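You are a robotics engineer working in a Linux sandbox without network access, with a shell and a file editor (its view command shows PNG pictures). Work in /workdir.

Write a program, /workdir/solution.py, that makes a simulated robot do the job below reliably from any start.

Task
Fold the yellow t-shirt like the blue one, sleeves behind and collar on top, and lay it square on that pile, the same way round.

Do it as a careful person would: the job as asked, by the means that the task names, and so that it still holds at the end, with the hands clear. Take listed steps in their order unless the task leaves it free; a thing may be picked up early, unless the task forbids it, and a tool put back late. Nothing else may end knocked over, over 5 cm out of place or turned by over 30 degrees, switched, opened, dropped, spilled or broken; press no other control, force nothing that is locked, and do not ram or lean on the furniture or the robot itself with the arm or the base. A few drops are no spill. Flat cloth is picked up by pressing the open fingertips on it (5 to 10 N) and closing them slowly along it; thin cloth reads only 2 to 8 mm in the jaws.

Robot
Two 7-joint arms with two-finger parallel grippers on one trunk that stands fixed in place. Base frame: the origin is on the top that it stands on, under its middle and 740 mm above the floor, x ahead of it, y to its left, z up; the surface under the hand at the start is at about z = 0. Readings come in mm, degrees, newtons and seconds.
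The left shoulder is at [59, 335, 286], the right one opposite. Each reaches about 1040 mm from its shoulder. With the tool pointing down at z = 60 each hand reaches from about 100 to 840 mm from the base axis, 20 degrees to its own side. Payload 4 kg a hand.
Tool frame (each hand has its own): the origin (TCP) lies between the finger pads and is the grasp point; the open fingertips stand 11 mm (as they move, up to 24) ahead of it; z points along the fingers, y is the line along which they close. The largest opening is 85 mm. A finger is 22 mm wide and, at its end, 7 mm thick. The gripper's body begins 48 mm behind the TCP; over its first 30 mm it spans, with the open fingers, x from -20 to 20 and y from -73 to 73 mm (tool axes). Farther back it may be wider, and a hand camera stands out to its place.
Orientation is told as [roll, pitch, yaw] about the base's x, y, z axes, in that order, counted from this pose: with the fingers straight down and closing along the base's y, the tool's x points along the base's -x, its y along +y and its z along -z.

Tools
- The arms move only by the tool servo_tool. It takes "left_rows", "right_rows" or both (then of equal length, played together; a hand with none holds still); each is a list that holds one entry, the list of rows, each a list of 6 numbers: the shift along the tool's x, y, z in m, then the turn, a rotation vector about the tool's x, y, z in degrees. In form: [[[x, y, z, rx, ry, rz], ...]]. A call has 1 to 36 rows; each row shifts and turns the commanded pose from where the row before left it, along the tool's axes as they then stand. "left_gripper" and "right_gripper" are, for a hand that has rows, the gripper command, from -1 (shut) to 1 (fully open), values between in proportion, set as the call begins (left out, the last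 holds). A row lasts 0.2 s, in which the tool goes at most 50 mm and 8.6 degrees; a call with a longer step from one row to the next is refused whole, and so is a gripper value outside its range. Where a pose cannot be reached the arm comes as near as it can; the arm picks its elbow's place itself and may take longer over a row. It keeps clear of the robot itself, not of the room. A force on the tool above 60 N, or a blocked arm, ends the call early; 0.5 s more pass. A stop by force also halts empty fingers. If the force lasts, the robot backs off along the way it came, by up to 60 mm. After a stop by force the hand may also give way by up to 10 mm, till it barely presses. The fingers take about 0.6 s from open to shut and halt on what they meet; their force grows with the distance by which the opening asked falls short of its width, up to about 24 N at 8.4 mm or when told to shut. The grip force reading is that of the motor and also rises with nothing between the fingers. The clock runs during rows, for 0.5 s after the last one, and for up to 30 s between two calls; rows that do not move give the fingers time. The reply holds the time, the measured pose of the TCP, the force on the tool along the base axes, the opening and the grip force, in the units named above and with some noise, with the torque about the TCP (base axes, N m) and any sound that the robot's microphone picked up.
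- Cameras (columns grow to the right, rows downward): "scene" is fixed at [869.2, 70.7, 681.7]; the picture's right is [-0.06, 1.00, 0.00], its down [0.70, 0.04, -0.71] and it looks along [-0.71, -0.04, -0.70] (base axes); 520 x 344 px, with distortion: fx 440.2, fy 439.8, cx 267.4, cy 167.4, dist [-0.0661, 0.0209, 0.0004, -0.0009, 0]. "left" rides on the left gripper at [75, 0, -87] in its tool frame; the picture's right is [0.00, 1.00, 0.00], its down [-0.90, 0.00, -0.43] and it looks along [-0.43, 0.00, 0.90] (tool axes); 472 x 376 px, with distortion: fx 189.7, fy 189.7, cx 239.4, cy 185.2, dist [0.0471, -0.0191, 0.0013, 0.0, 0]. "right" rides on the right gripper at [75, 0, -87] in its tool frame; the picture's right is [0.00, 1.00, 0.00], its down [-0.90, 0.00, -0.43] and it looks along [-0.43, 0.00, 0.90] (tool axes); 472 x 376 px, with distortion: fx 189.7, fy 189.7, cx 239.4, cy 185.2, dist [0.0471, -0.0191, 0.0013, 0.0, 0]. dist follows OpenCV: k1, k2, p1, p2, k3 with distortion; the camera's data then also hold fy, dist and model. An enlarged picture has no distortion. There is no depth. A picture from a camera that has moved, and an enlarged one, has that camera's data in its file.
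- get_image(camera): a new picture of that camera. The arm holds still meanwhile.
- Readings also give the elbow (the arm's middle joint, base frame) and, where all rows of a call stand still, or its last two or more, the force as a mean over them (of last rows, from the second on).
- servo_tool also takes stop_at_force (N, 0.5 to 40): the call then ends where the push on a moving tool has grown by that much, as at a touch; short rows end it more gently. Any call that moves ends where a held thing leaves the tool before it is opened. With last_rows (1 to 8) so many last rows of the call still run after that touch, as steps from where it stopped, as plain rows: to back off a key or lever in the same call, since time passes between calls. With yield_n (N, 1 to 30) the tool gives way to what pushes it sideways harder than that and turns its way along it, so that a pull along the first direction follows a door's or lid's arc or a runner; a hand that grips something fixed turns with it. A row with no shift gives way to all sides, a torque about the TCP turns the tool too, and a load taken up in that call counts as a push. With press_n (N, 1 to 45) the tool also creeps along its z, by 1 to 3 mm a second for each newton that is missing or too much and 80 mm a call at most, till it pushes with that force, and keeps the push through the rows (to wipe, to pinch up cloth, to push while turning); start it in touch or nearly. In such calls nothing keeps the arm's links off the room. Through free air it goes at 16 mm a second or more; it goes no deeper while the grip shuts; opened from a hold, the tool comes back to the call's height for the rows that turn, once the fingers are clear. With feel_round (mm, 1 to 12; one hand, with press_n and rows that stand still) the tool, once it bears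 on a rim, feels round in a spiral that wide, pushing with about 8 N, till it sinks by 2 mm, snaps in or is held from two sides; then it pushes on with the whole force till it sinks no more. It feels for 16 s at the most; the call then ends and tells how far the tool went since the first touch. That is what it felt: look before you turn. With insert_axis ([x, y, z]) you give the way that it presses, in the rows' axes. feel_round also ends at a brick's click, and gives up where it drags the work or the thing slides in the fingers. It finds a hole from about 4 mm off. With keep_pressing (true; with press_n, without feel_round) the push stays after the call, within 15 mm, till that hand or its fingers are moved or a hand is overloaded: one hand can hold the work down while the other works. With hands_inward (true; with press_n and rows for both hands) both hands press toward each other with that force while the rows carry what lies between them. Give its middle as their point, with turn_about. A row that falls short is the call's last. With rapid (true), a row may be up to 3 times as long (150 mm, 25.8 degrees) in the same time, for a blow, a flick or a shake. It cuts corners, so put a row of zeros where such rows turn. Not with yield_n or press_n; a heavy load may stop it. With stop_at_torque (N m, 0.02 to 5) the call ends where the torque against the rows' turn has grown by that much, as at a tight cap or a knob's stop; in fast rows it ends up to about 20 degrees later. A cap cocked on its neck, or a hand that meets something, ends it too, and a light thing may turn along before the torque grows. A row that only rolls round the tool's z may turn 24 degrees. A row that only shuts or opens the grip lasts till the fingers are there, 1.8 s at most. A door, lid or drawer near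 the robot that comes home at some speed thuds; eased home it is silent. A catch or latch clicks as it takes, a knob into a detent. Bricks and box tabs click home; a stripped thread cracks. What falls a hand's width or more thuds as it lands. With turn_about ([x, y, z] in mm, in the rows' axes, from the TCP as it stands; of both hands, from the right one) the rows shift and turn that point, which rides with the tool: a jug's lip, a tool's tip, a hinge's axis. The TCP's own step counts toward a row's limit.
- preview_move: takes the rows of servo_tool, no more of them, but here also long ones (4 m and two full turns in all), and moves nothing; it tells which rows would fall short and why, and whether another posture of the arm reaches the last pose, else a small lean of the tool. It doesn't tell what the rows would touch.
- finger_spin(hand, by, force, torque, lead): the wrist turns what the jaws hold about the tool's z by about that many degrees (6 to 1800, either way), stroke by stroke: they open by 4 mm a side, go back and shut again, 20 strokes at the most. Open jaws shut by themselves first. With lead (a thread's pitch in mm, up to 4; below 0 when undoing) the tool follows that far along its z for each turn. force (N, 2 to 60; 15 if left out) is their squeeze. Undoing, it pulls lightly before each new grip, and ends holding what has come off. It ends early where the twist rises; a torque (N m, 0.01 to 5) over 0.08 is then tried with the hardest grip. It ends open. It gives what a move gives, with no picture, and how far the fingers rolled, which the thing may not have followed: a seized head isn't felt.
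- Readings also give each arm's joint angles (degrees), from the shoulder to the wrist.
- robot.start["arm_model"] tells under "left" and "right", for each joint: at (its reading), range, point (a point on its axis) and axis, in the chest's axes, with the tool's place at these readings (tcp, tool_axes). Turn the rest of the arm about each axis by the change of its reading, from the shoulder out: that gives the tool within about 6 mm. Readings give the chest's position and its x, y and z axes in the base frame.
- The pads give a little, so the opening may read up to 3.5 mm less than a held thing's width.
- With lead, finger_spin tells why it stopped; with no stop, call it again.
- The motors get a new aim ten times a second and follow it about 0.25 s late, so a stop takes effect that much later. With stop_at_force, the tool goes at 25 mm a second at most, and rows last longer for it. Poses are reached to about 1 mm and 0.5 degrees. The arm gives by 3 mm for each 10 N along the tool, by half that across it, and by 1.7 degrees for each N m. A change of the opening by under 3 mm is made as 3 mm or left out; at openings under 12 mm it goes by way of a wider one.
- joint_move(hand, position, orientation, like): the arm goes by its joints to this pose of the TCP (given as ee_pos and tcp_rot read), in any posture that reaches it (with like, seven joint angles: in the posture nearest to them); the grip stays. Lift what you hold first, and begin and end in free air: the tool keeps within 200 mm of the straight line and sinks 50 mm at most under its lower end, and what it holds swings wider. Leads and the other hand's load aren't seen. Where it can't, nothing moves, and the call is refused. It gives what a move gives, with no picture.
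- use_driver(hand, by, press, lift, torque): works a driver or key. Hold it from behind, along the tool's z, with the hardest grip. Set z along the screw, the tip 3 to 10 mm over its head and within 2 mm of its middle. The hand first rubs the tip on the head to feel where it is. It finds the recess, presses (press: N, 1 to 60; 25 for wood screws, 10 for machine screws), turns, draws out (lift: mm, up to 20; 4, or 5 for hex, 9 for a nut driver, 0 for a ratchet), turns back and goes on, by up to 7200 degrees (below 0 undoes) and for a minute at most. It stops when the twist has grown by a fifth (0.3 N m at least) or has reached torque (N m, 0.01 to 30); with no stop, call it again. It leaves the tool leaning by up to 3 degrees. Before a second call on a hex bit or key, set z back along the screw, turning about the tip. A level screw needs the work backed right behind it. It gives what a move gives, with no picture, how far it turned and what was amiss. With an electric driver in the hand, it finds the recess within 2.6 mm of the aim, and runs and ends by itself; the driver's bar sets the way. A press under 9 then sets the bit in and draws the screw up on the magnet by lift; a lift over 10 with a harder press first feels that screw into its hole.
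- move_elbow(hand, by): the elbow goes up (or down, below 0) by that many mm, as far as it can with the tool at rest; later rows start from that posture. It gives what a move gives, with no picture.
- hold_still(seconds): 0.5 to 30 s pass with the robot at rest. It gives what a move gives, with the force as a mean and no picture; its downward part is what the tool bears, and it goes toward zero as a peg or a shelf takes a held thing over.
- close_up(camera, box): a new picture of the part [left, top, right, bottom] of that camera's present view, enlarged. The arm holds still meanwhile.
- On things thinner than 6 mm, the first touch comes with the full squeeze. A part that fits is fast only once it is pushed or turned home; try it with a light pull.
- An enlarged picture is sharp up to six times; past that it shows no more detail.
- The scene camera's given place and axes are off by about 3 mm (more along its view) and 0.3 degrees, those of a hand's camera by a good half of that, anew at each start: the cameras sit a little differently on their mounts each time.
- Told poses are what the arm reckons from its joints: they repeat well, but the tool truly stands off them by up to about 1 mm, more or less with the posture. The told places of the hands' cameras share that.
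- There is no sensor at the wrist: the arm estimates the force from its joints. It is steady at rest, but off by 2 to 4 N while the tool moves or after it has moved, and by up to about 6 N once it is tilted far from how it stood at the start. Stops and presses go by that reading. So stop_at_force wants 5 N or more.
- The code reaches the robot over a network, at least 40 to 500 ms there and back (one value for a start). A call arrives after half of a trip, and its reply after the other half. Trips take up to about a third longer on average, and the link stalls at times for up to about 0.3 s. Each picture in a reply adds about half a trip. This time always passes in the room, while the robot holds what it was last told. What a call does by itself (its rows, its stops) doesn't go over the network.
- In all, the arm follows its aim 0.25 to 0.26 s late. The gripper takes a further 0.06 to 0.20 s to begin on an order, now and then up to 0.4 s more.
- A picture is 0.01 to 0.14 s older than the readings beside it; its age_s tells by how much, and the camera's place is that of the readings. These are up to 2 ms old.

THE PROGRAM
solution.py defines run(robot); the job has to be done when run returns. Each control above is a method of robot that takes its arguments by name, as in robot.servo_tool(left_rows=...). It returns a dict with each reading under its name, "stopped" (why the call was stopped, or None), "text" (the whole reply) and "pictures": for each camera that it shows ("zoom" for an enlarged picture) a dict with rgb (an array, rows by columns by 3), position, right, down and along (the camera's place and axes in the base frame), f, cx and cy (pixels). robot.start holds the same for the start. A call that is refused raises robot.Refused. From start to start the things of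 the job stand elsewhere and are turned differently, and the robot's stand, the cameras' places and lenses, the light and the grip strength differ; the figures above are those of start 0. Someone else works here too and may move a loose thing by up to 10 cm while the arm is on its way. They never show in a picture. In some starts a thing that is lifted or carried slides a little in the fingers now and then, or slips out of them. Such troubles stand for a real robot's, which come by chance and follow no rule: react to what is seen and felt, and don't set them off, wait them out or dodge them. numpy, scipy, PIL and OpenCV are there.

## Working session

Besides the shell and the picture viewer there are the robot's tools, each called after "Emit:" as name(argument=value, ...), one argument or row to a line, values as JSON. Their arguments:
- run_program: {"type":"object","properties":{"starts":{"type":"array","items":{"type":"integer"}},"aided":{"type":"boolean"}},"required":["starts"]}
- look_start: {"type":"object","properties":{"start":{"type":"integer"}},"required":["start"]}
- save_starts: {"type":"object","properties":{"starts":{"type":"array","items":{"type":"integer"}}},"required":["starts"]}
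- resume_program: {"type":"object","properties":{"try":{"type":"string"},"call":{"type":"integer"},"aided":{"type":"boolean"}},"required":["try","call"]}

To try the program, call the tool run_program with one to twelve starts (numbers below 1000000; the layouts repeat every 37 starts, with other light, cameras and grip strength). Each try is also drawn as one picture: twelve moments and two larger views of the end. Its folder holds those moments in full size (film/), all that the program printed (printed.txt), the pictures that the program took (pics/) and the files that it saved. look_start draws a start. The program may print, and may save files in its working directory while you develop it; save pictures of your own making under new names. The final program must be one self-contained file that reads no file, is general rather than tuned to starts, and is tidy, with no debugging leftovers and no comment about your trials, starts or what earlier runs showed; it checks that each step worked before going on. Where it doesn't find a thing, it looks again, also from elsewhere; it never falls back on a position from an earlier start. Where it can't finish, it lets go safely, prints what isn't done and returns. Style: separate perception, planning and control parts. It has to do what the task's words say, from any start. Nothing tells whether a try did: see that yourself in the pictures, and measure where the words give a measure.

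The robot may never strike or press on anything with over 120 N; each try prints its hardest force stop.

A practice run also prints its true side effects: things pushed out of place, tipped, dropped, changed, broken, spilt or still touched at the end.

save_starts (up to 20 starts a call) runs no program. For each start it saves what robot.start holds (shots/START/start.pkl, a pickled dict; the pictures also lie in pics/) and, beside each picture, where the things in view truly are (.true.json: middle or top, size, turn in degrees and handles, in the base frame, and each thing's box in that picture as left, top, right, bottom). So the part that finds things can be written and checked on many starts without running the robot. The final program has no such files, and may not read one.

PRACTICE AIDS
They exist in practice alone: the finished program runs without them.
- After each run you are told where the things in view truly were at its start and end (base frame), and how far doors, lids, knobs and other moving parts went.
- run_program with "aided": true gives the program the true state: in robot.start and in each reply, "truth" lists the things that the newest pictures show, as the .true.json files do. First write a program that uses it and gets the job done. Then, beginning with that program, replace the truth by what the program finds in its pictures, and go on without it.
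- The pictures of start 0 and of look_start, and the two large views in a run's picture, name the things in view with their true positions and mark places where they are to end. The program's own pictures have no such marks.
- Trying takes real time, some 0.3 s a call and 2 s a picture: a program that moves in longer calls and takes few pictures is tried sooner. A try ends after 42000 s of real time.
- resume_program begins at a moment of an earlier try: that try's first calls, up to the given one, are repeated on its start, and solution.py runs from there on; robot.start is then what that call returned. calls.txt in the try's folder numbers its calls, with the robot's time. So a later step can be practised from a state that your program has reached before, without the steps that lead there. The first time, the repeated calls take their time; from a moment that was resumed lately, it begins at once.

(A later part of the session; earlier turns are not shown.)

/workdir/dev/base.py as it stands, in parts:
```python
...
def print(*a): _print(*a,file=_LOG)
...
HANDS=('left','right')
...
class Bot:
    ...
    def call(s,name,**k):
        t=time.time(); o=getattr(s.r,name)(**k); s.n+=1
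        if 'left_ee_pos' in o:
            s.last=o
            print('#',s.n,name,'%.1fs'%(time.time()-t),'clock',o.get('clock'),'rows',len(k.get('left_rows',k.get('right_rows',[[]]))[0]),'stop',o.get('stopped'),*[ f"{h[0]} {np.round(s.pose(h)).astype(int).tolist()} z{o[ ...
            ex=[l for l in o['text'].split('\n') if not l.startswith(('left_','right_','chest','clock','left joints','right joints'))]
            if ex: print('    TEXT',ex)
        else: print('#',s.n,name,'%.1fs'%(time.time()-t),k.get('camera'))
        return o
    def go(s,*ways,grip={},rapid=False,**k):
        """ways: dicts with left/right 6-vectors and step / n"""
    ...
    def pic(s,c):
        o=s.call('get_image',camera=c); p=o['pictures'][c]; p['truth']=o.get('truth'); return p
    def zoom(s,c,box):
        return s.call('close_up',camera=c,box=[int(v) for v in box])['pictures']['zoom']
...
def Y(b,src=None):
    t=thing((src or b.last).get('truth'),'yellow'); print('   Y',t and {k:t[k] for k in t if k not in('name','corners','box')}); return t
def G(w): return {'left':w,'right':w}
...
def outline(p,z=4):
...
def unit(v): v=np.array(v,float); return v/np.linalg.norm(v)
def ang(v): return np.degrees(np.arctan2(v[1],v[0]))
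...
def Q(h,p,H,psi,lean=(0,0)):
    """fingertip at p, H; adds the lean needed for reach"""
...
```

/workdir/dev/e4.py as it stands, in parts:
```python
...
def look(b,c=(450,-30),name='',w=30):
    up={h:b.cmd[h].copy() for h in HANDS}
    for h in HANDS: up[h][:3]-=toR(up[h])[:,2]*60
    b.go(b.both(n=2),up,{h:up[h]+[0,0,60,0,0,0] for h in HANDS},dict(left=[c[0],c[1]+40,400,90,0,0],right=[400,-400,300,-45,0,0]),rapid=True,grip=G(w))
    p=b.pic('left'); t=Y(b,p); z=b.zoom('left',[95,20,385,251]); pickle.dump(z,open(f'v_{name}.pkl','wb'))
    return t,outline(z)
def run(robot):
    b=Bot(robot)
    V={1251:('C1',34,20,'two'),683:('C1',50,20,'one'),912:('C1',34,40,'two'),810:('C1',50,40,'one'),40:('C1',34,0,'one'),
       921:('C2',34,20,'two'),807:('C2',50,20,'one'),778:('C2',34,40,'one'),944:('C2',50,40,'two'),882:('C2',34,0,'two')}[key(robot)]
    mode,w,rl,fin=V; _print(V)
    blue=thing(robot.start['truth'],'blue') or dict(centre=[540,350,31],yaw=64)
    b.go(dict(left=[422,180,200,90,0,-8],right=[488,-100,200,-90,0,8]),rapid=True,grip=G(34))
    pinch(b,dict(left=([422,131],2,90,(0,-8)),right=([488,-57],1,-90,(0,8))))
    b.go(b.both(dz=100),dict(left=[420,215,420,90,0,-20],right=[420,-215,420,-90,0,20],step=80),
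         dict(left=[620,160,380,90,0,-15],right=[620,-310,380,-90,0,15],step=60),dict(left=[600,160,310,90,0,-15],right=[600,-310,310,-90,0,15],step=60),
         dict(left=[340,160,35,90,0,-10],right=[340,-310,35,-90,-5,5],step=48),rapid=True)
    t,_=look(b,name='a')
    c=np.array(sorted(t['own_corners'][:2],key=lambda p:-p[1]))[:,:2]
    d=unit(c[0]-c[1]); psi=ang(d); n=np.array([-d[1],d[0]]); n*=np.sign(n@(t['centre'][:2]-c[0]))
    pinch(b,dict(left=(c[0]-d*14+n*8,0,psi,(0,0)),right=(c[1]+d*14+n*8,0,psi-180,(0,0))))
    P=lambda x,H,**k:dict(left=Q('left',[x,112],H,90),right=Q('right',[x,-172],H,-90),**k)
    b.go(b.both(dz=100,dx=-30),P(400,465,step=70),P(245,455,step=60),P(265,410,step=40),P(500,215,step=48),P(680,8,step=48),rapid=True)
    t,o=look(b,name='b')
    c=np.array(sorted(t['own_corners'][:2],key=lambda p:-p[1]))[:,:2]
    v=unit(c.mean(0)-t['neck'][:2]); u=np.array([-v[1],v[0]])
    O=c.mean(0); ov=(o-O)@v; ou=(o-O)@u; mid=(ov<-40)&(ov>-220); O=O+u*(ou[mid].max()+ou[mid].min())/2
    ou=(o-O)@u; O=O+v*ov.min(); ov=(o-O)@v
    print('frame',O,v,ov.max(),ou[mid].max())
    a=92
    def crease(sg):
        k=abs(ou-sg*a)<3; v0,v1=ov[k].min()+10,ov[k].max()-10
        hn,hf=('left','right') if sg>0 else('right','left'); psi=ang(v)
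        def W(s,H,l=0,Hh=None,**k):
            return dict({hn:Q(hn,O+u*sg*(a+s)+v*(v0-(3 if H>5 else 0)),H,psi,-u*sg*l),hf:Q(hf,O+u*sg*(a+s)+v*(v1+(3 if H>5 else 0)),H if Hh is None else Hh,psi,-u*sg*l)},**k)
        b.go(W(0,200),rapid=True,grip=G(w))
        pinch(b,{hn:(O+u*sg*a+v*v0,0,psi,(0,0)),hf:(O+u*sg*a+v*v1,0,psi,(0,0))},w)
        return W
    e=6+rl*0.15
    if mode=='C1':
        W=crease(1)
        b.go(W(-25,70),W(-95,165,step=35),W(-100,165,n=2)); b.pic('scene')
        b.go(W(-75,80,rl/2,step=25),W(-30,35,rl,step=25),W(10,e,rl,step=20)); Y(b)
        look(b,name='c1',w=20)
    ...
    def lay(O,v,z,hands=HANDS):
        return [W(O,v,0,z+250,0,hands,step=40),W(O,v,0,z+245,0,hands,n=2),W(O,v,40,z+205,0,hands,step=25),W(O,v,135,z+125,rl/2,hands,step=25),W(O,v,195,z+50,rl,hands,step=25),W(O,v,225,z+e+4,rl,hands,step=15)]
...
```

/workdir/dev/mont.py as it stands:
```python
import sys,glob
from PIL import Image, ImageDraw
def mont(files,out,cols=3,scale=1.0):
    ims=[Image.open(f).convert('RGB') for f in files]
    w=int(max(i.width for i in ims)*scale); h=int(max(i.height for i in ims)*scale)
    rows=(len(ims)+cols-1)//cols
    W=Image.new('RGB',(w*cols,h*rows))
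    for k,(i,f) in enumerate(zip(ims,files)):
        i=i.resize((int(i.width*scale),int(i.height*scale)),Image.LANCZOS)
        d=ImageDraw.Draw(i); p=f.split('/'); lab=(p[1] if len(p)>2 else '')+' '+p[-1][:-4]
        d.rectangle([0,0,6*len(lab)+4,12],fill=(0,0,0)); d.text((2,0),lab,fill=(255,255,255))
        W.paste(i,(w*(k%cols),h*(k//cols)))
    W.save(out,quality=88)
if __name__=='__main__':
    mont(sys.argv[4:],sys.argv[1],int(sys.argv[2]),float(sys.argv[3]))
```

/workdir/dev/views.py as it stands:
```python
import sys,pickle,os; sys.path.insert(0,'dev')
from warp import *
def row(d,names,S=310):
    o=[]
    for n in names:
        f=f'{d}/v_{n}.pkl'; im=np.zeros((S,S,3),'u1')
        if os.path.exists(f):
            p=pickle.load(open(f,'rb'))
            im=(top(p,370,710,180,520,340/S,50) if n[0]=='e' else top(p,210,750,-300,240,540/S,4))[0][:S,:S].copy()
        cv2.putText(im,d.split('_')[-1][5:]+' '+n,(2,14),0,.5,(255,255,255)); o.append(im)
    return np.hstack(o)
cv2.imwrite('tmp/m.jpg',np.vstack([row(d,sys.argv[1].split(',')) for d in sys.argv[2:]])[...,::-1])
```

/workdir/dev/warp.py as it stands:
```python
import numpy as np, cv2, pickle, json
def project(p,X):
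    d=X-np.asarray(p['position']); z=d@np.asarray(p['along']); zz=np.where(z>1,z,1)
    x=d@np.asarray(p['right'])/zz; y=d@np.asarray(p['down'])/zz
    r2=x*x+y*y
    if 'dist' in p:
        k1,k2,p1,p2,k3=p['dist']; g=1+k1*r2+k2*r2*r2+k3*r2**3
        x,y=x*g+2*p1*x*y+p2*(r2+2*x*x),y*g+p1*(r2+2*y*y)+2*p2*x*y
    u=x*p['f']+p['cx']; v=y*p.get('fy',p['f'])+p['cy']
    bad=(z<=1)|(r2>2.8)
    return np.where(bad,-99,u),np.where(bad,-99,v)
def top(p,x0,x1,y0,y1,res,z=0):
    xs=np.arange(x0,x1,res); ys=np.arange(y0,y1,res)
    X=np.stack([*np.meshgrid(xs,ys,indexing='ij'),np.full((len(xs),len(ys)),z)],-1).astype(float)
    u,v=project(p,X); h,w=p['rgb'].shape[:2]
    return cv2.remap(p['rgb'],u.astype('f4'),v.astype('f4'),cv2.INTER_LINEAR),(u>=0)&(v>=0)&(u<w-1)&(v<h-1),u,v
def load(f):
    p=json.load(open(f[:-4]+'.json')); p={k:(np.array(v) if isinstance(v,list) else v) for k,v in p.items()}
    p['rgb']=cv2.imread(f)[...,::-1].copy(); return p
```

View /workdir/tmp/m.jpg

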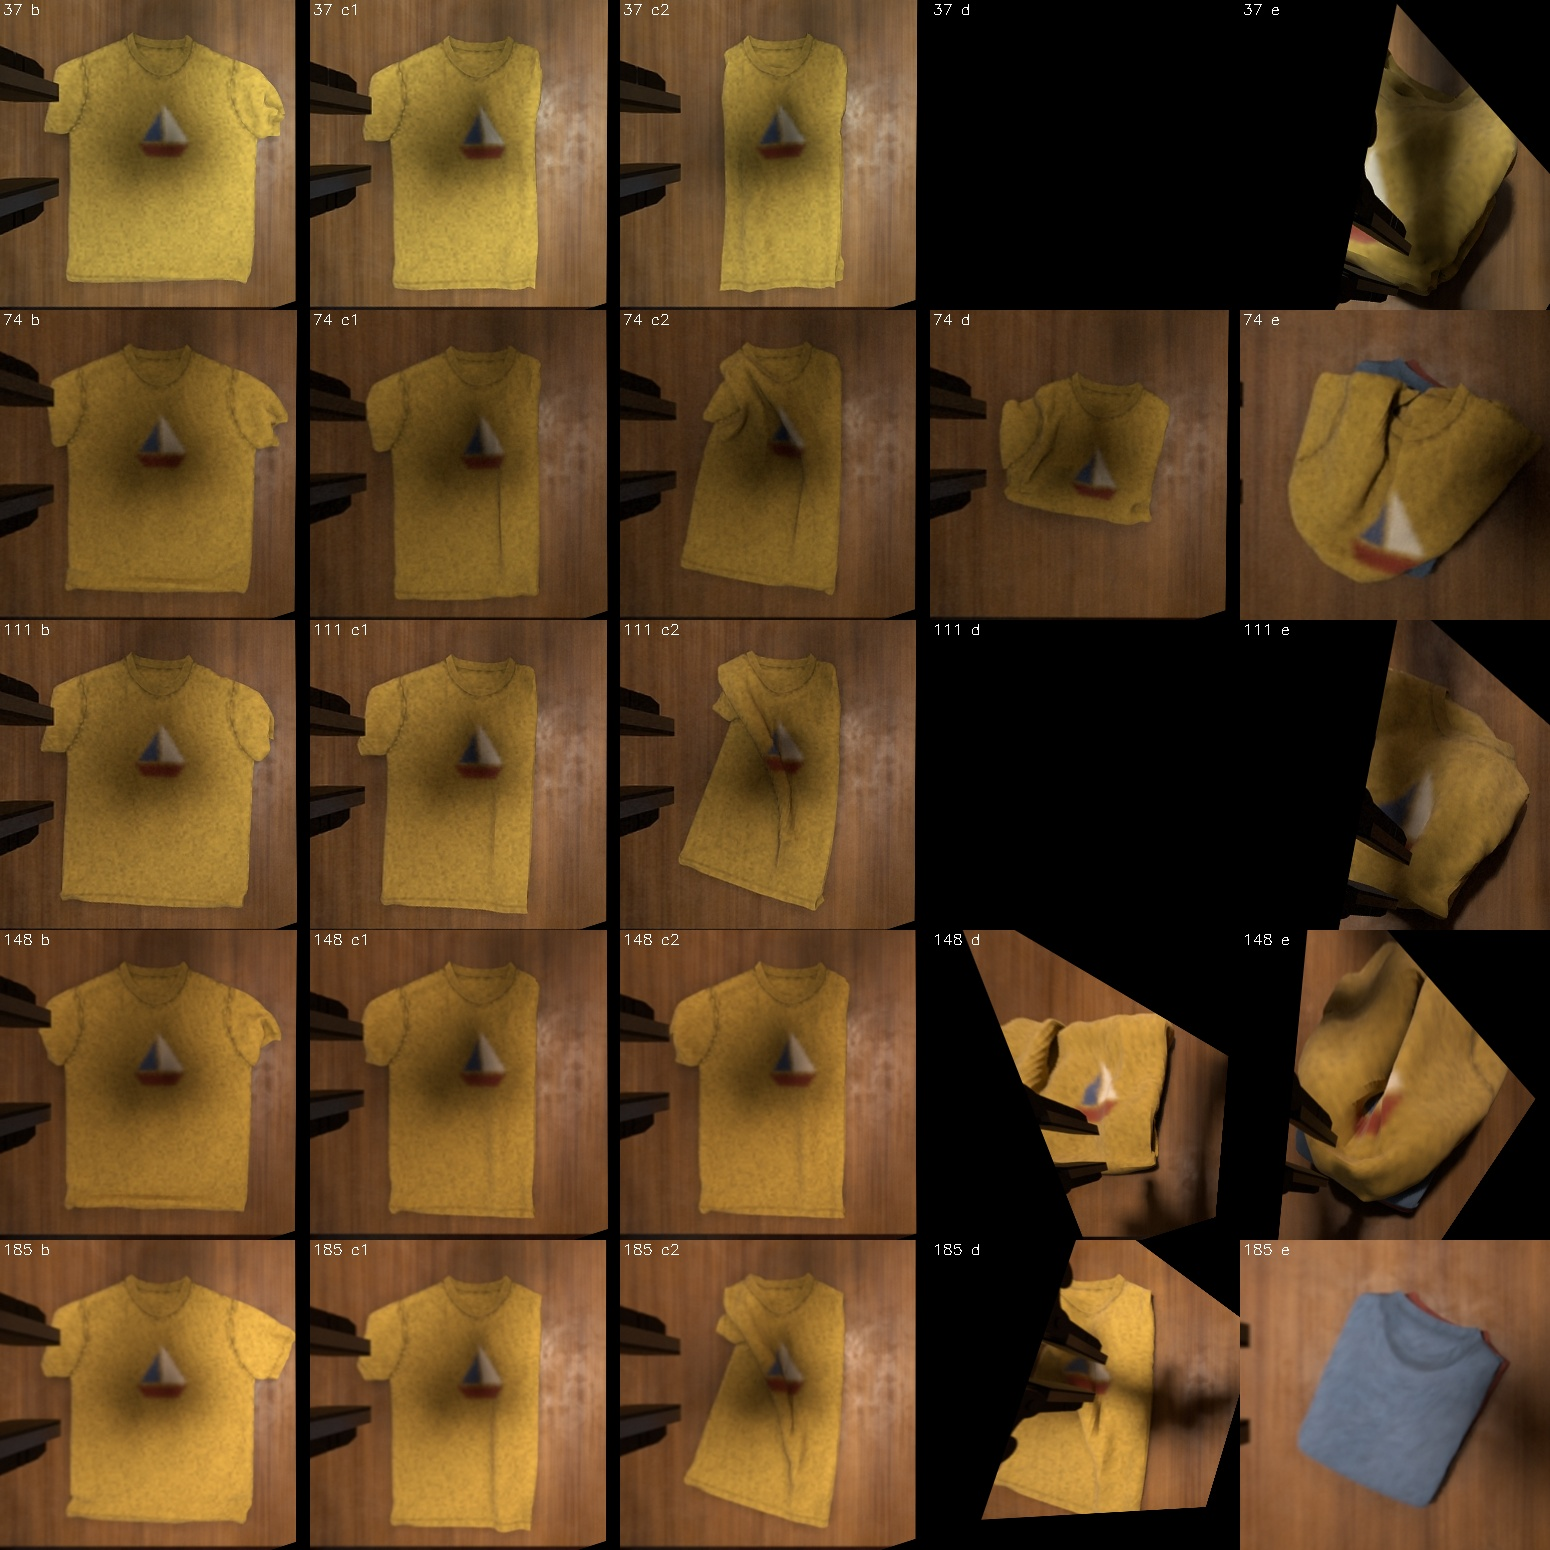

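```bash
cd /workdir; grep -v '^   Y\|get_image\|close_up' runs/008_start37/log.txt | sed -n '7,40p' | sed 's/servo_tool //;s/stop None //' | cut -c1-210; for s in 74 111 148 185; do echo == $s; grep  '^# 2[5-8]\|TEXT' runs/008_start$s/log.txt | head -7| sed 's/servo_tool //;s/stop None //' | cut -c1-230; done
```

```text
# 9 31.2s clock 21.9 rows 1 l [565, 100, 26, 98, 0, 0] z26.0 F[-0.6, -0.9, 7.4] w3.2 g30.7 r [600, -165, 25, -82, 0, 0] z24.9 F[-1.9, 0.5, 7.5] w2.9 g31.0
# 10 130.3s clock 28.5 rows 26 l [679, 113, 27, 90, 0, 0] z27.3 F[0.4, -0.4, 0.8] w3.2 g30.3 r [680, -172, 27, -90, 0, 0] z27.0 F[-1.3, 2.4, -0.9] w2.9 g30.5
# 11 30.6s clock 32.1 rows 8 l [450, 10, 395, 90, 0, 0] z394.8 F[0.5, 0.7, -1.1] w30.4 g0.0 r [401, -398, 297, -45, 0, 0] z297.1 F[-1.4, -0.5, -0.7] w29.6 g0.1
frame [267.88998904  -9.40033699] [ 0.99947132 -0.03251292] 438.61015948521134 163.93828247369527
# 14 2.4s clock 36.0 rows 6 l [307, 81, 220, -2, 0, 0] z220.0 F[-1.3, 0.6, -0.3] w34.5 g0.1 r [685, 64, 218, -2, 12, 7] z217.9 F[-0.3, 1.3, 0.0] w33.6 g0.0
# 15 13.1s clock 37.9 rows 5 l [310, 82, 25, -2, 0, 0] z25.0 F[-1.2, -0.1, 10.7] w34.8 g1.3 r [686, 67, 26, -2, 5, 3] z25.6 F[2.6, -1.4, 6.0] w33.6 g0.7
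# 16 76.5s clock 43.6 rows 1 l [310, 81, 26, -2, 0, 0] z26.2 F[0.8, -0.6, 7.3] w3.2 g30.8 r [686, 68, 26, -2, 5, 3] z26.2 F[-0.4, -2.2, 6.8] w5.2 g3.2
# 17 36.9s clock 46.6 rows 8 l [304, -18, 186, -2, 0, 0] z185.6 F[-0.6, 1.1, -0.8] w3.2 g30.5 r [685, -31, 181, -2, 2, 1] z180.9 F[-0.3, -0.7, -2.0] w3.2 g31.3
# 19 33.5s clock 49.8 rows 10 l [308, 101, 30, -2, -1, -20] z30.0 F[-0.4, -2.1, -0.5] w3.2 g30.5 r [683, 83, 30, -2, 15, -8] z29.8 F[-0.4, -2.3, 5.6] w3.2 g30.7
# 20 30.9s clock 55.7 rows 10 l [451, 10, 395, 90, 0, 0] z395.3 F[-1.3, 0.9, 1.3] w20.0 g0.0 r [398, -397, 297, -45, 0, 0] z297.4 F[1.0, 1.1, -1.3] w20.0 g0.1
# 23 2.0s clock 59.4 rows 5 l [688, -113, 218, -2, 15, -10] z217.7 F[-1.8, 0.3, -1.7] w33.9 g0.0 r [288, -99, 220, -2, -1, 0] z220.5 F[-2.9, 1.0, -1.6] w33.9 g0.1
# 24 5.8s clock 61.4 rows 5 l [689, -114, 27, -2, 9, -6] z27.4 F[0.0, -0.1, 7.4] w34.5 g0.6 r [290, -100, 24, -2, -1, 0] z24.2 F[-1.2, 0.6, 7.4] w34.5 g0.8
# 25 24.1s clock 63.7 rows 1 l [689, -113, 27, -2, 9, -6] z27.1 F[-0.8, -0.2, 6.2] w2.0 g30.7 r [291, -99, 25, -2, 0, 0] z25.3 F[-0.9, 0.9, 8.4] w1.7 g30.7
# 26 24.0s clock 66.5 rows 7 l [695, -28, 118, -2, 6, -3] z117.5 F[0.4, 0.3, -0.3] w2.0 g30.9 r [291, -18, 145, -2, 0, 0] z145.1 F[-1.6, 0.6, -0.9] w1.7 g31.5
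# 28 30.3s clock 69.6 rows 9 l [687, -120, 27, -2, 18, 4] z27.3 F[-0.5, 2.0, 4.9] w2.0 g30.8 r [289, -114, 28, -2, -3, 18] z27.7 F[-0.3, 1.2, 1.2] w1.7 g30.2
# 29 32.3s clock 73.4 rows 9 l [451, 10, 396, 90, 0, 0] z395.9 F[-0.3, 0.3, 0.1] w20.0 g0.1 r [400, -402, 296, -45, 0, 0] z296.5 F[-2.0, 0.0, -0.3] w19.7 g0.1
strip 220.14669799804688 452.4992980957031 92.05983509621753 -92.54147808204553
# 33 21.5s clock 77.4 rows 8 l [498, 79, 27, 89, 0, 0] z26.6 F[-2.0, 0.5, 8.2] w34.5 g1.0 r [494, -109, 24, -90, 0, 0] z24.4 F[-0.5, 2.1, 6.6] w33.9 g0.5
# 34 196.8s clock 83.2 rows 1 l [499, 78, 28, 89, 0, 0] z28.1 F[1.6, -0.2, 6.8] w6.7 g4.6 r [494, -109, 25, -91, 0, 0] z25.4 F[-3.2, 0.8, 7.2] w5.2 g3.7
# 35 107.4s clock 85.6 rows 8 l [497, 78, 310, 89, 0, 0] z310.5 F[-0.7, -0.3, -1.2] w4.1 g30.2 r [494, -109, 311, -90, 0, 0] z310.6 F[-2.4, -1.4, -1.7] w3.2 g30.8
# 37 254.4s clock 93.0 rows 30 l [686, 382, 74, 64, -15, 9] z73.6 F[-1.2, 1.5, 1.7] w4.1 g30.9 r [599, 208, 73, -116, -3, 20] z73.2 F[-3.0, 0.7, -0.8] w3.2 g30.8
# 38 82.4s clock 98.9 rows 11 l [704, 373, 140, 63, -14, 9] z139.6 F[0.9, 0.5, -0.3] w20.0 g0.0 r [602, 187, 189, -116, -3, 20] z189.0 F[-1.5, -0.4, -2.1] w20.3 g0.1
    TEXT ['left hand out of reach, approached as far as the arm can: row 4 (row 4: joint 4, 6 at its end (1 is at the shoulder); short by 49.0 mm and 1.0 degrees)']
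== 74
# 25 17.1s clock 66.7 rows 1 l [684, -109, 27, -1, 8, -6] z27.3 F[1.1, -1.6, 6.9] w0.0 g23.1 r [299, -106, 26, -1, 1, 0] z26.0 F[0.0, 1.3, 7.5] w2.1 g27.3
# 26 37.5s clock 69.7 rows 7 l [687, -29, 115, -1, 4, -3] z114.8 F[0.4, -4.1, -1.6] w0.0 g22.8 r [296, -23, 146, -1, 0, 0] z146.0 F[0.0, -1.6, 0.0] w2.1 g28.3
# 27 get_image 5.0s scene
# 28 55.0s clock 72.8 rows 9 l [679, -120, 26, -1, 17, 5] z26.3 F[0.1, 0.1, 3.7] w0.0 g22.1 r [295, -120, 30, -1, -3, 19] z29.5 F[0.4, 0.3, 1.6] w2.1 g28.3
== 111
# 25 22.2s clock 57.1 rows 1 l [685, -118, 28, -2, 10, -7] z27.5 F[-0.1, 2.1, 4.5] w0.0 g26.5 r [297, -109, 26, -2, 0, 0] z25.9 F[0.7, 1.1, 6.9] w2.7 g32.3
# 26 28.6s clock 60.0 rows 7 l [692, -36, 119, -2, 6, -4] z119.0 F[1.3, -0.4, -0.1] w0.0 g26.8 r [298, -23, 146, -2, 0, 0] z146.5 F[2.6, -1.4, 0.9] w2.7 g33.0
# 27 get_image 2.3s scene
# 28 38.7s clock 64.3 rows 9 l [681, -129, 28, -2, 27, 12] z27.5 F[2.3, -0.6, 1.4] w0.0 g26.2 r [297, -126, 28, -2, -8, 39] z27.7 F[1.6, 0.6, 2.7] w2.7 g33.0
    TEXT ['left hand out of reach, approached as far as the arm can: row 4 (row 4: joint 4, 6 at its end (1 is at the shoulder); short by 37.0 mm and 1.0 degrees)']
== 148
    TEXT ['left hand out of reach, approached as far as the arm can: row 5 (row 5: the arm would meet the other arm; short by 37.0 mm and 11.0 degrees)', 'right hand out of reach, approached as far as the arm can: row 5 (row 5: th
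    TEXT ['left hand out of reach, approached as far as the arm can: row 1 (row 1: the arm would meet the other arm; short by 13.0 mm and 2.0 degrees)', 'right hand out of reach, approached as far as the arm can: row 1 (row 1: the
# 25 1.8s clock 71.2 rows 1 l [606, -82, 256, 20, 8, -6] z255.9 F[1.7, 1.1, 0.2] w0.0 g19.5 r [550, -181, 231, -11, 0, 0] z230.7 F[-0.7, 0.0, 0.2] w0.0 g20.4
    TEXT ['stops so far: 2']
# 26 1.2s clock 72.4 rows 9 stop stopped in row 3 (left hand): the arm was blocked (arm near the other arm); the commanded pose is now the measured one l [616, -84, 218, 16, 7, -5] z218.2 F[0.9, -0.1, -3.3] w0.0 g19.0 r [559, -163
    TEXT ['left hand out of reach, approached as far as the arm can: row 2 (row 2: the arm would meet the other arm; short by 24.0 mm and 3.0 degrees)', 'right hand out of reach, approached as far as the arm can: row 2 (row 2: the
# 27 get_image 0.9s scene
== 185
# 25 58.0s clock 61.8 rows 1 l [681, -109, 27, -1, 8, -6] z27.3 F[-0.4, -0.6, 7.1] w0.0 g18.2 r [300, -102, 26, -1, 0, 0] z26.0 F[0.1, 1.8, 7.0] w3.2 g25.2
# 26 19.6s clock 63.9 rows 7 l [685, -27, 119, -1, 4, -2] z119.0 F[-0.7, -0.6, 1.0] w0.0 g18.6 r [300, -20, 146, -1, 0, 0] z146.3 F[1.1, 0.8, -0.3] w3.2 g24.7
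# 27 get_image 1.0s scene
# 28 30.2s clock 66.2 rows 8 l [680, -113, 26, -1, 9, -6] z25.7 F[-1.6, 2.7, 3.6] w0.0 g17.9 r [297, -109, 29, -1, 0, 0] z28.7 F[0.7, 1.9, 1.5] w3.2 g24.5
    TEXT ['right hand out of reach, approached as far as the arm can: row 5 (row 5: the arm would meet the other arm; short by 84.0 mm and 11.0 degrees)']
    TEXT ['right hand out of reach, approached as far as the arm can: row 1 (row 1: the arm would meet the other arm; short by 10.0 mm and 1.0 degrees)']
    TEXT ['left hand out of reach, approached as far as the arm can: row 3 (row 3: the arm would meet the other arm; short by 26.0 mm and 0.0 degrees)']
```

```bash
cd /workdir; f(){ ls runs/008_start$1/pics/*_$2.png | sed -n $3p; }; python3 dev/mont.py tmp/m.jpg 3 1.0 $(f 37 scene 2,6) runs/008_start37/film/11*.png $(f 222 scene 2,3) $(f 370 scene 3)
```

```text
(no output)
```

View /workdir/tmp/m.jpg

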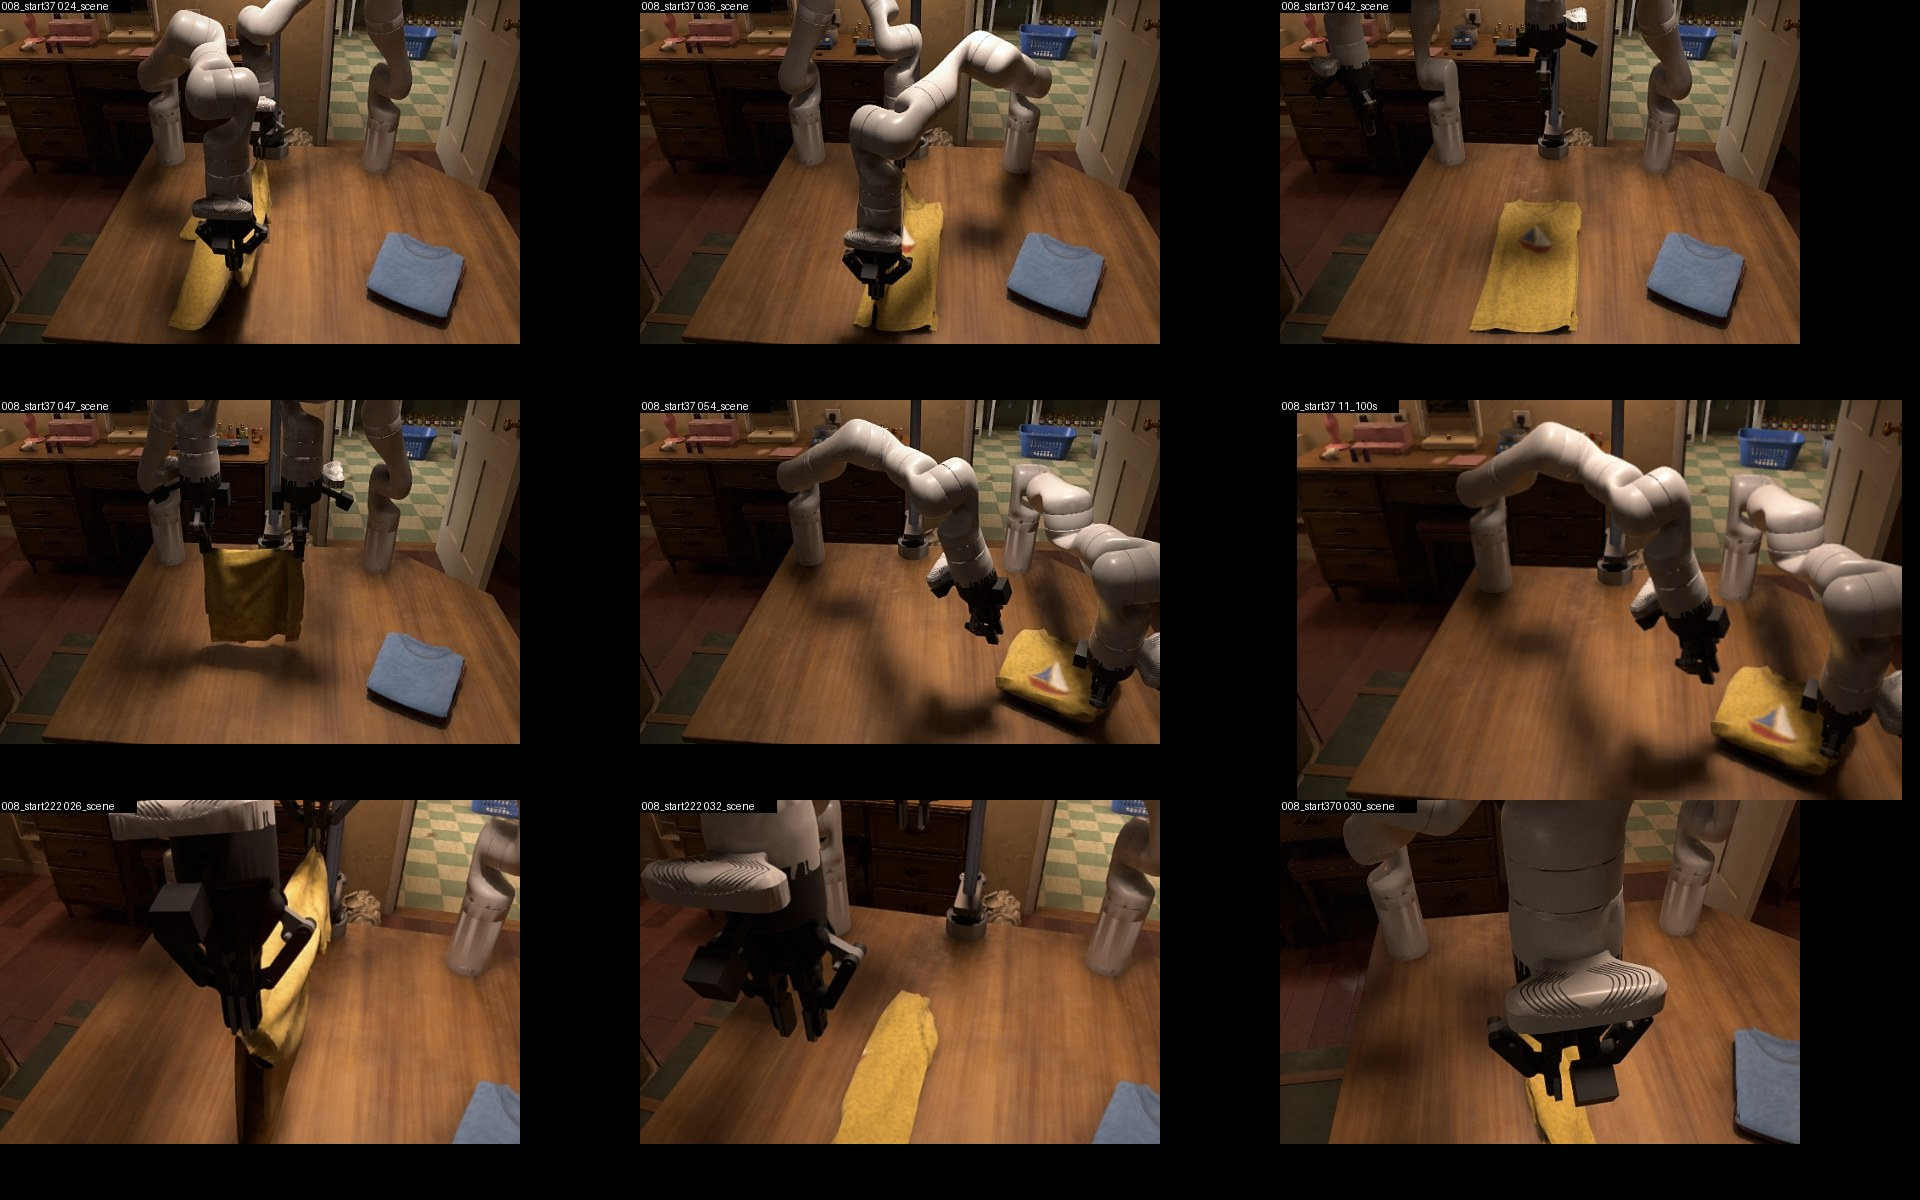

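```bash
cd /workdir
python3 - <<'E'
s=open('/workdir/dev/e4.py').read()
head=s[:s.index('def run(robot)')]
open('/workdir/dev/e5.py','w').write(head+'''
def run(robot):
    b=Bot(robot); fin='two'
    z=b.zoom('left',[95,20,385,251]); o=outline(z)
    v=unit([1,-0.03]); u=np.array([-v[1],v[0]]); O=o.mean(0); O=O+v*((o-O)@v).min(); ov=(o-O)@v; ou=(o-O)@u
    k=abs(ov-227)<6; ul,ur=ou[k].max()-12,ou[k].min()+12; print('strip',O,ul,ur,ov.max())
    psi=ang(u); O=O+u*(ul+ur)/2; hw=(ul-ur)/2
    def W(O,v,s,H,l=0,hands=HANDS,**k):
        u=np.array([-v[1],v[0]])
        if len(hands)==1: return dict(left=Q('left',O+v*s,H,ang(u),-v*l),**k)
        return dict(left=Q('left',O+v*s+u*hw,H,ang(u),-v*l),right=Q('right',O+v*s-u*hw,H,ang(u)-180,-v*l),**k)
    b.go(W(O,v,227,200),rapid=True,grip=G(34))
    b.go(W(O,v,227,30),W(O,v,227,1.5,step=15))
    b.go(*[W(O,v,227,H) for H in(1,0.5,1,1.5,2)],grip=G(0))
    b.go(*[W(O,v,s,H,step=35) for s,H in[(215,50),(150,120),(80,165)]]); Y(b); b.pic('scene')
    b.go(*[W(O,v,s,H,l,step=30) for s,H,l in[(130,160,0),(200,125,0),(270,75,5),(330,35,15),(365,12,20)]]); Y(b)
    t,o=look(b,name='d',w=20); b.pic('scene')
    ov=(o-O)@v; ou=(o-O)@u; O=O+v*ov.min(); ov=(o-O)@v; k=(ov>60)&(ov<190); O=O+u*(np.median(ou[k&(ou>0)])+np.median(ou[k&(ou<0)]))/2
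    L=ov.max(); hw=np.median(ou[k&(ou>0)])/2-np.median(ou[k&(ou<0)])/2-16; print('pack',O,L,hw)
    g=32
    b.go(W(O,v,g,200),rapid=True,grip=G(50))
    b.go(W(O,v,g,40),W(O,v,g,4,step=15))
    b.go(W(O,v,g,4),grip=G(0),press_n=8)
    b.go(W(O,v,g+15,60,step=30),W(O,v,g+120,200,step=40),W(O,v,g+150,280,step=40)); Y(b); b.pic('scene')
    yaw=np.radians(64); pv=np.array([np.sin(yaw),-np.cos(yaw)]); PO=np.array([540,350])-pv*114; z=42
    b.go(*[W(PO,pv,s,z+H,l,step=st) for s,H,l,st in[(235,225,0,45),(235,200,0,20),(200,165,0,25),(120,105,-5,25),(60,45,-5,25),(g,8,0,15)]]); Y(b); b.pic('scene')
    b.go(W(PO,pv,g,z+5),W(PO,pv,g,z+4),W(PO,pv,g,z+4.5),W(PO,pv,g,z+4),W(PO,pv,g,z+60),W(PO,pv,g,z+160),grip=G(50))
    b.go(dict(right=[450,-100,300,-60,0,0]),rapid=True)
    look(b,c=(520,330),name='e',w=50); b.pic('scene')
''')
E
cat dev/base.py dev/e5.py > solution.py; sed -n 27,33p runs/008_start37/calls.txt
```

```text
27 66.8 s get_image
28 69.6 s servo_tool
29 73.4 s servo_tool
30 73.6 s get_image
31 74.0 s close_up
32 74.5 s get_image
33 77.4 s servo_tool
```

Emit:
resume_program(
  try="008_start37",
  call=29,
  aided=true,
)

```text
start 37: the program ran to its end; ended at 129 s after 24 calls; force stops 0; side effects: none; picture: runs/009_start37/film.png
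truly, at the start (base frame, mm): yellow t-shirt middle [473.0, 36.0, 31.0], its own corners (two of the hem, then the upper outer ends) [[505.0, 41.0, 2.0], [478.0, 53.0, 1.0], [419.0, 128.0, 1.0], [476.0, -69.0, 2.0]], the middle of its top edge [427.0, 11.0, 2.0], 21% lying open; folded blue t-shirt middle [540.0, 350.0, 31.0], turned 64.0 degrees; folded red t-shirt middle [536.0, 356.0, 10.0], turned 61.0 degrees
truly, at the end (base frame, mm): yellow t-shirt middle [569.0, 271.0, 38.0], its own corners (two of the hem, then the upper outer ends) [[649.0, 146.0, 1.0], [533.0, 209.0, 1.0], [629.0, 418.0, 17.0], [547.0, 212.0, 22.0]], the middle of its top edge [439.0, 357.0, 43.0], 40% lying open; folded blue t-shirt middle [540.0, 350.0, 31.0], turned 64.0 degrees; folded red t-shirt middle [536.0, 357.0, 10.0], turned 61.0 degrees
```

```bash
cd /workdir; d=$(ls -d runs/* | tail -1); echo $d; cat > dev/lg.sh <<'E'
#!/bin/bash
grep -v 'get_image\|close_up' $1/log.txt | sed "s/servo_tool //;s/stop None //;s/'//g;s/\.0\b//g;s/, /,/g" | cut -c1-${2:-200}
E
chmod +x dev/lg.sh; dev/lg.sh $d; python3 dev/views.py d,e $d; cp tmp/m.jpg tmp/v.jpg; python3 dev/mont.py tmp/m.jpg 3 1 $(ls $d/pics/*scene.png | tail -5) tmp/v.jpg
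```

```text
runs/009_start37
strip [266.33564967 -10.31167771] 93.81900038167431 -91.08201530298274 454.5355050237612
# 2 2.3s clock 76.8 rows 4 l [497,76,224,88,0,0] z224.1 F[0.1,0.6,-0.1] w33.9 g0.2 r [491,-109,224,-92,0,0] z223.6 F[-1.8,-1.1,-2.2] w33.6 g0
# 3 14.1s clock 79.5 rows 6 l [498,76,27,88,0,0] z27.4 F[-2.3,1.2,3.3] w34.5 g0.5 r [491,-108,25,-92,0,0] z25.1 F[-3.3,0.1,0.5] w33.6 g0.1
# 4 23.5s clock 81.4 rows 5 l [499,76,28,88,0,0] z28.5 F[-0.1,-0.1,3.6] w4.9 g30.8 r [491,-108,26,-92,0,0] z25.7 F[-2.8,-0.2,2.1] w3.2 g30.6
# 5 46.3s clock 84.5 rows 8 l [351,82,188,88,0,0] z188.5 F[-1.6,0,-1] w4.9 g30.4 r [344,-103,188,-92,0,0] z187.8 F[-0.2,0.8,-0.1] w3.2 g30.6
   Y {centre: [355,-6,76],top_z: 180,own_corners: [[437,-65,2],[424,69,1],[367,21,20],[371,-88,35]],lies_open: 0.22,neck: [292,-19,6]}
# 7 62.8s clock 88.2 rows 13 l [642,73,36,88,-15,-1] z35.5 F[0.3,-0.5,-0.5] w4.9 g31.4 r [636,-113,33,-92,-19,1] z33.2 F[-2.5,-0.5,-1.1] w3.2 g31
   Y {centre: [548,-11,15],top_z: 39,own_corners: [[521,-67,1],[510,70,1],[495,15,10],[503,-96,10]],lies_open: 0.3,neck: [433,-16,2]}
# 8 110.6s clock 100.8 rows 9 l [655,75,140,88,-15,-1] z140.5 F[1.9,-1.6,-0.9] w19.7 g0.1 r [654,-114,125,-92,-18,1] z124.8 F[-0.7,-0.8,-1.6] w20.3 g0
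    TEXT [left hand out of reach,approached as far as the arm can: row 4 (row 4: joint 4 at its end (1 is at the shoulder); short by 13 mm and 0 degrees),right hand out of reach,approached as far as t
   Y {centre: [547,-11,15],top_z: 40,own_corners: [[521,-67,1],[510,70,1],[494,15,8],[502,-96,11]],lies_open: 0.31,neck: [432,-16,3]}
pack [414.03095964  15.86532121] 234.20962936984333 70.41737092890563
# 12 2.9s clock 105.8 rows 3 l [449,85,224,88,0,0] z224.5 F[0.2,0.2,-0.7] w49.6 g0.1 r [445,-56,224,-92,0,0] z224 F[-1.6,1.1,0.5] w50.5 g0.1
# 13 22.4s clock 108.7 rows 7 l [448,86,28,88,0,0] z28.4 F[1.5,-0.3,-1.4] w49.6 g0.3 r [445,-55,28,-92,0,0] z28.4 F[-2.7,0.5,-2] w50.5 g0.1
# 14 50.4s clock 111.4 rows 1 l [449,85,28,88,0,0] z27.8 F[0.4,1.5,8.1] w2.3 g30.5 r [448,-54,26,-92,1,0] z25.6 F[-1.1,0,7.7] w3.5 g31.2
# 15 47.3s clock 114.1 rows 10 l [598,81,300,88,0,0] z300 F[-0.1,-0.1,-1] w2.3 g30.8 r [594,-59,296,-92,-1,0] z296.2 F[-1,1.5,-3.1] w3.2 g31.2
   Y {centre: [572,-5,111],top_z: 293,own_corners: [[521,-67,1],[509,70,1],[609,145,151],[567,-144,107]],lies_open: 0.21,neck: [584,-30,270]}
# 17 77.1s clock 120 rows 24 l [497,450,71,64,0,0] z71.2 F[0.2,0.1,0.9] w2.3 g30 r [432,318,68,-116,4,7] z68.3 F[1,-1.5,0.1] w3.2 g30.8
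   Y {centre: [567,273,39],top_z: 75,own_corners: [[649,146,1],[533,209,1],[624,421,17],[546,212,23]],lies_open: 0.39,neck: [441,354,44]}
# 19 26.5s clock 122.9 rows 9 l [497,449,224,64,0,0] z223.8 F[0.5,-0.4,-1.5] w50.5 g0 r [431,317,216,-116,7,13] z216.5 F[-2.5,0.9,-2.2] w49.9 g0
# 20 1.6s clock 125.2 rows 5 r [450,-101,294,-60,-1,0] z293.7 F[-0.1,0.9,-1.6] w49.9 g0.1
# 21 1.9s clock 127.9 rows 8 l [521,370,397,90,0,0] z397.3 F[-0.2,1.4,-0.8] w50.5 g0 r [400,-401,296,-45,-1,0] z295.5 F[-1.2,-0.6,-0.5] w49.9 g0.1
   Y {centre: [569,271,38],top_z: 74,own_corners: [[649,146,1],[533,209,1],[629,418,17],[547,212,22]],lies_open: 0.4,neck: [439,357,43]}
```

View /workdir/tmp/m.jpg

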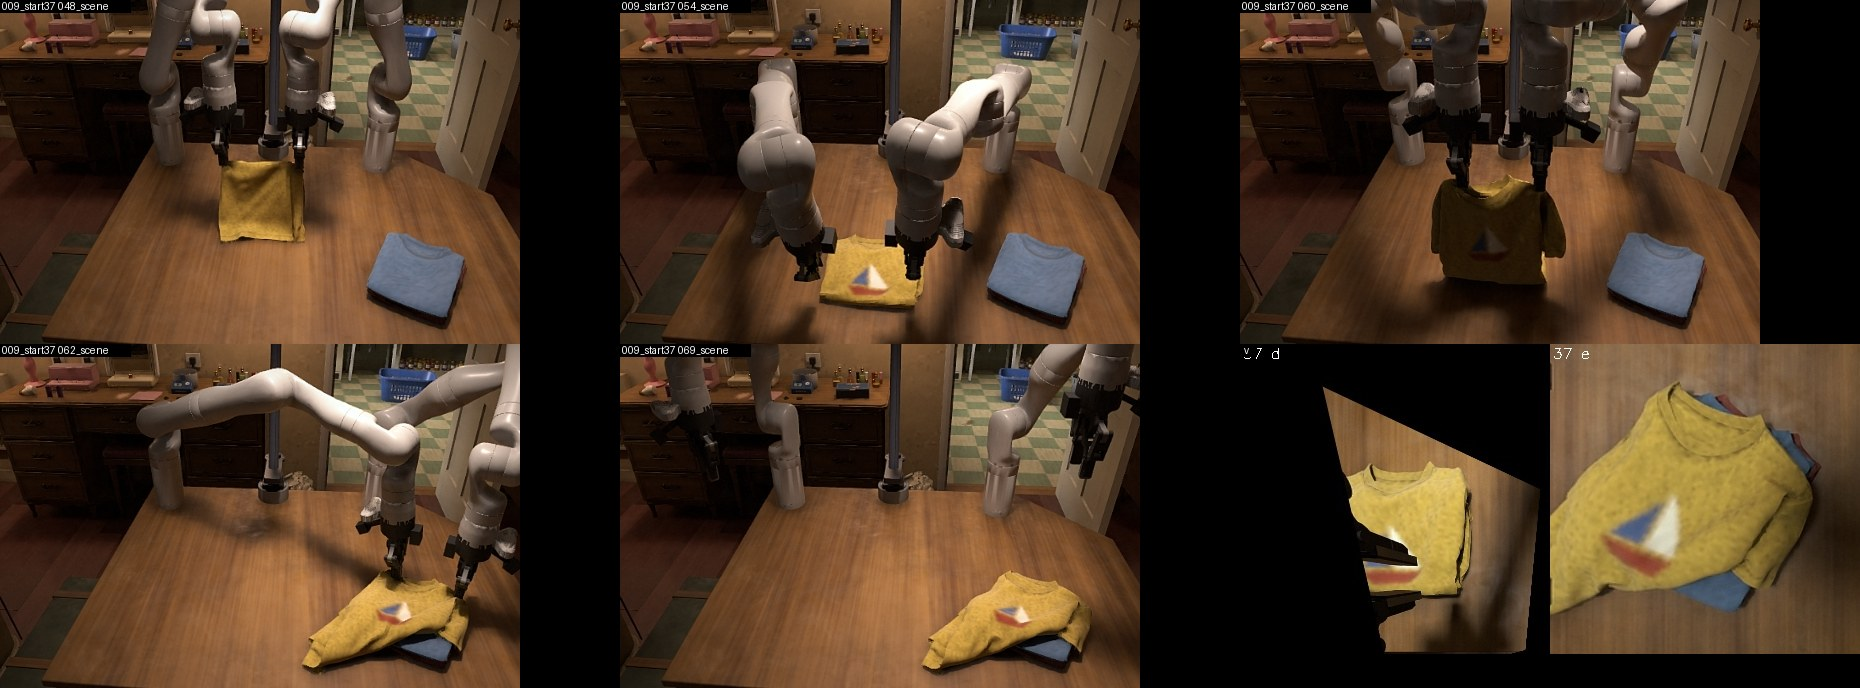

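```bash
cd /workdir; for s in 37 74 111 148 185; do echo == $s; grep '^   Y' runs/008_start$s/log.txt | sed "s/'//g;s/\.0\b//g;s/, /,/g;s/.*own_corners: //" | sed -n '2,6p'; done; python3 - <<'E'
from PIL import Image
import glob
a=Image.open('/workdir/runs/009_start37/pics/048_scene.png').crop((180,130,350,260)).resize((680,520),Image.LANCZOS)
import sys; sys.path.insert(0,'dev')
from warp import *
p=pickle.load(open('runs/009_start37/v_d.pkl','rb'))
b=Image.fromarray(p['rgb']).resize((653,520),Image.LANCZOS)
W=Image.new('RGB',(1333,520)); W.paste(a,(0,0)); W.paste(b,(680,0)); W.save('tmp/m.jpg')
E
```

```text
== 37
[[694,-185,2],[694,122,4],[395,186,1],[387,-159,1]],lies_open: 0.92,neck: [279,-18,4]}
[[709,-156,2],[698,60,2],[357,24,1],[399,-152,1]],lies_open: 0.74,neck: [284,-6,3]}
[[709,-156,2],[698,57,2],[357,24,1],[399,-152,1]],lies_open: 0.74,neck: [284,-6,3]}
[[712,-84,7],[696,52,2],[357,22,1],[389,-91,1]],lies_open: 0.6,neck: [280,-25,2]}
[[710,-82,8],[696,52,2],[357,22,1],[389,-90,1]],lies_open: 0.59,neck: [281,-23,3]}
== 74
[[692,-184,2],[696,123,2],[388,198,4],[390,-170,1]],lies_open: 0.92,neck: [281,-23,2]}
[[708,-152,2],[705,49,1],[363,-1,1],[398,-162,1]],lies_open: 0.73,neck: [284,-2,2]}
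[[708,-152,2],[704,45,2],[364,-1,1],[397,-162,1]],lies_open: 0.74,neck: [284,-2,2]}
[[651,-195,2],[697,35,2],[364,-6,1],[362,-75,1]],lies_open: 0.65,neck: [278,-31,2]}
[[652,-194,2],[697,35,2],[364,-6,1],[362,-75,1]],lies_open: 0.65,neck: [278,-27,2]}
== 111
[[685,-190,2],[703,124,7],[401,171,1],[381,-162,1]],lies_open: 0.93,neck: [276,-18,2]}
[[695,-172,2],[701,43,2],[366,5,1],[384,-160,1]],lies_open: 0.75,neck: [280,0,2]}
[[695,-172,2],[701,38,2],[366,5,1],[384,-160,1]],lies_open: 0.75,neck: [280,0,2]}
[[623,-195,2],[692,18,2],[364,0,1],[313,-61,1]],lies_open: 0.61,neck: [275,-20,2]}
[[623,-195,2],[692,18,2],[364,0,1],[313,-61,1]],lies_open: 0.61,neck: [274,-17,2]}
== 148
[[695,-180,2],[697,122,2],[389,190,4],[401,-187,1]],lies_open: 0.91,neck: [278,-25,2]}
[[702,-154,8],[701,49,2],[374,7,1],[403,-185,1]],lies_open: 0.72,neck: [280,1,2]}
[[702,-154,8],[701,50,2],[374,6,1],[403,-185,1]],lies_open: 0.73,neck: [280,0,2]}
[[702,-154,8],[701,50,2],[374,6,1],[403,-185,1]],lies_open: 0.73,neck: [280,0,2]}
[[702,-154,8],[701,50,2],[374,6,1],[403,-185,1]],lies_open: 0.73,neck: [280,0,2]}
== 185
[[683,-185,2],[698,126,2],[367,209,9],[394,-172,1]],lies_open: 0.93,neck: [284,-21,2]}
[[701,-162,2],[698,39,6],[361,36,1],[396,-171,1]],lies_open: 0.75,neck: [284,-6,2]}
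[[701,-161,2],[698,33,6],[361,36,1],[396,-171,1]],lies_open: 0.76,neck: [284,-8,2]}
[[626,-190,4],[692,17,2],[361,29,1],[336,-64,1]],lies_open: 0.6,neck: [279,-27,2]}
[[626,-190,4],[692,17,2],[361,29,1],[337,-62,1]],lies_open: 0.6,neck: [277,-23,2]}
```

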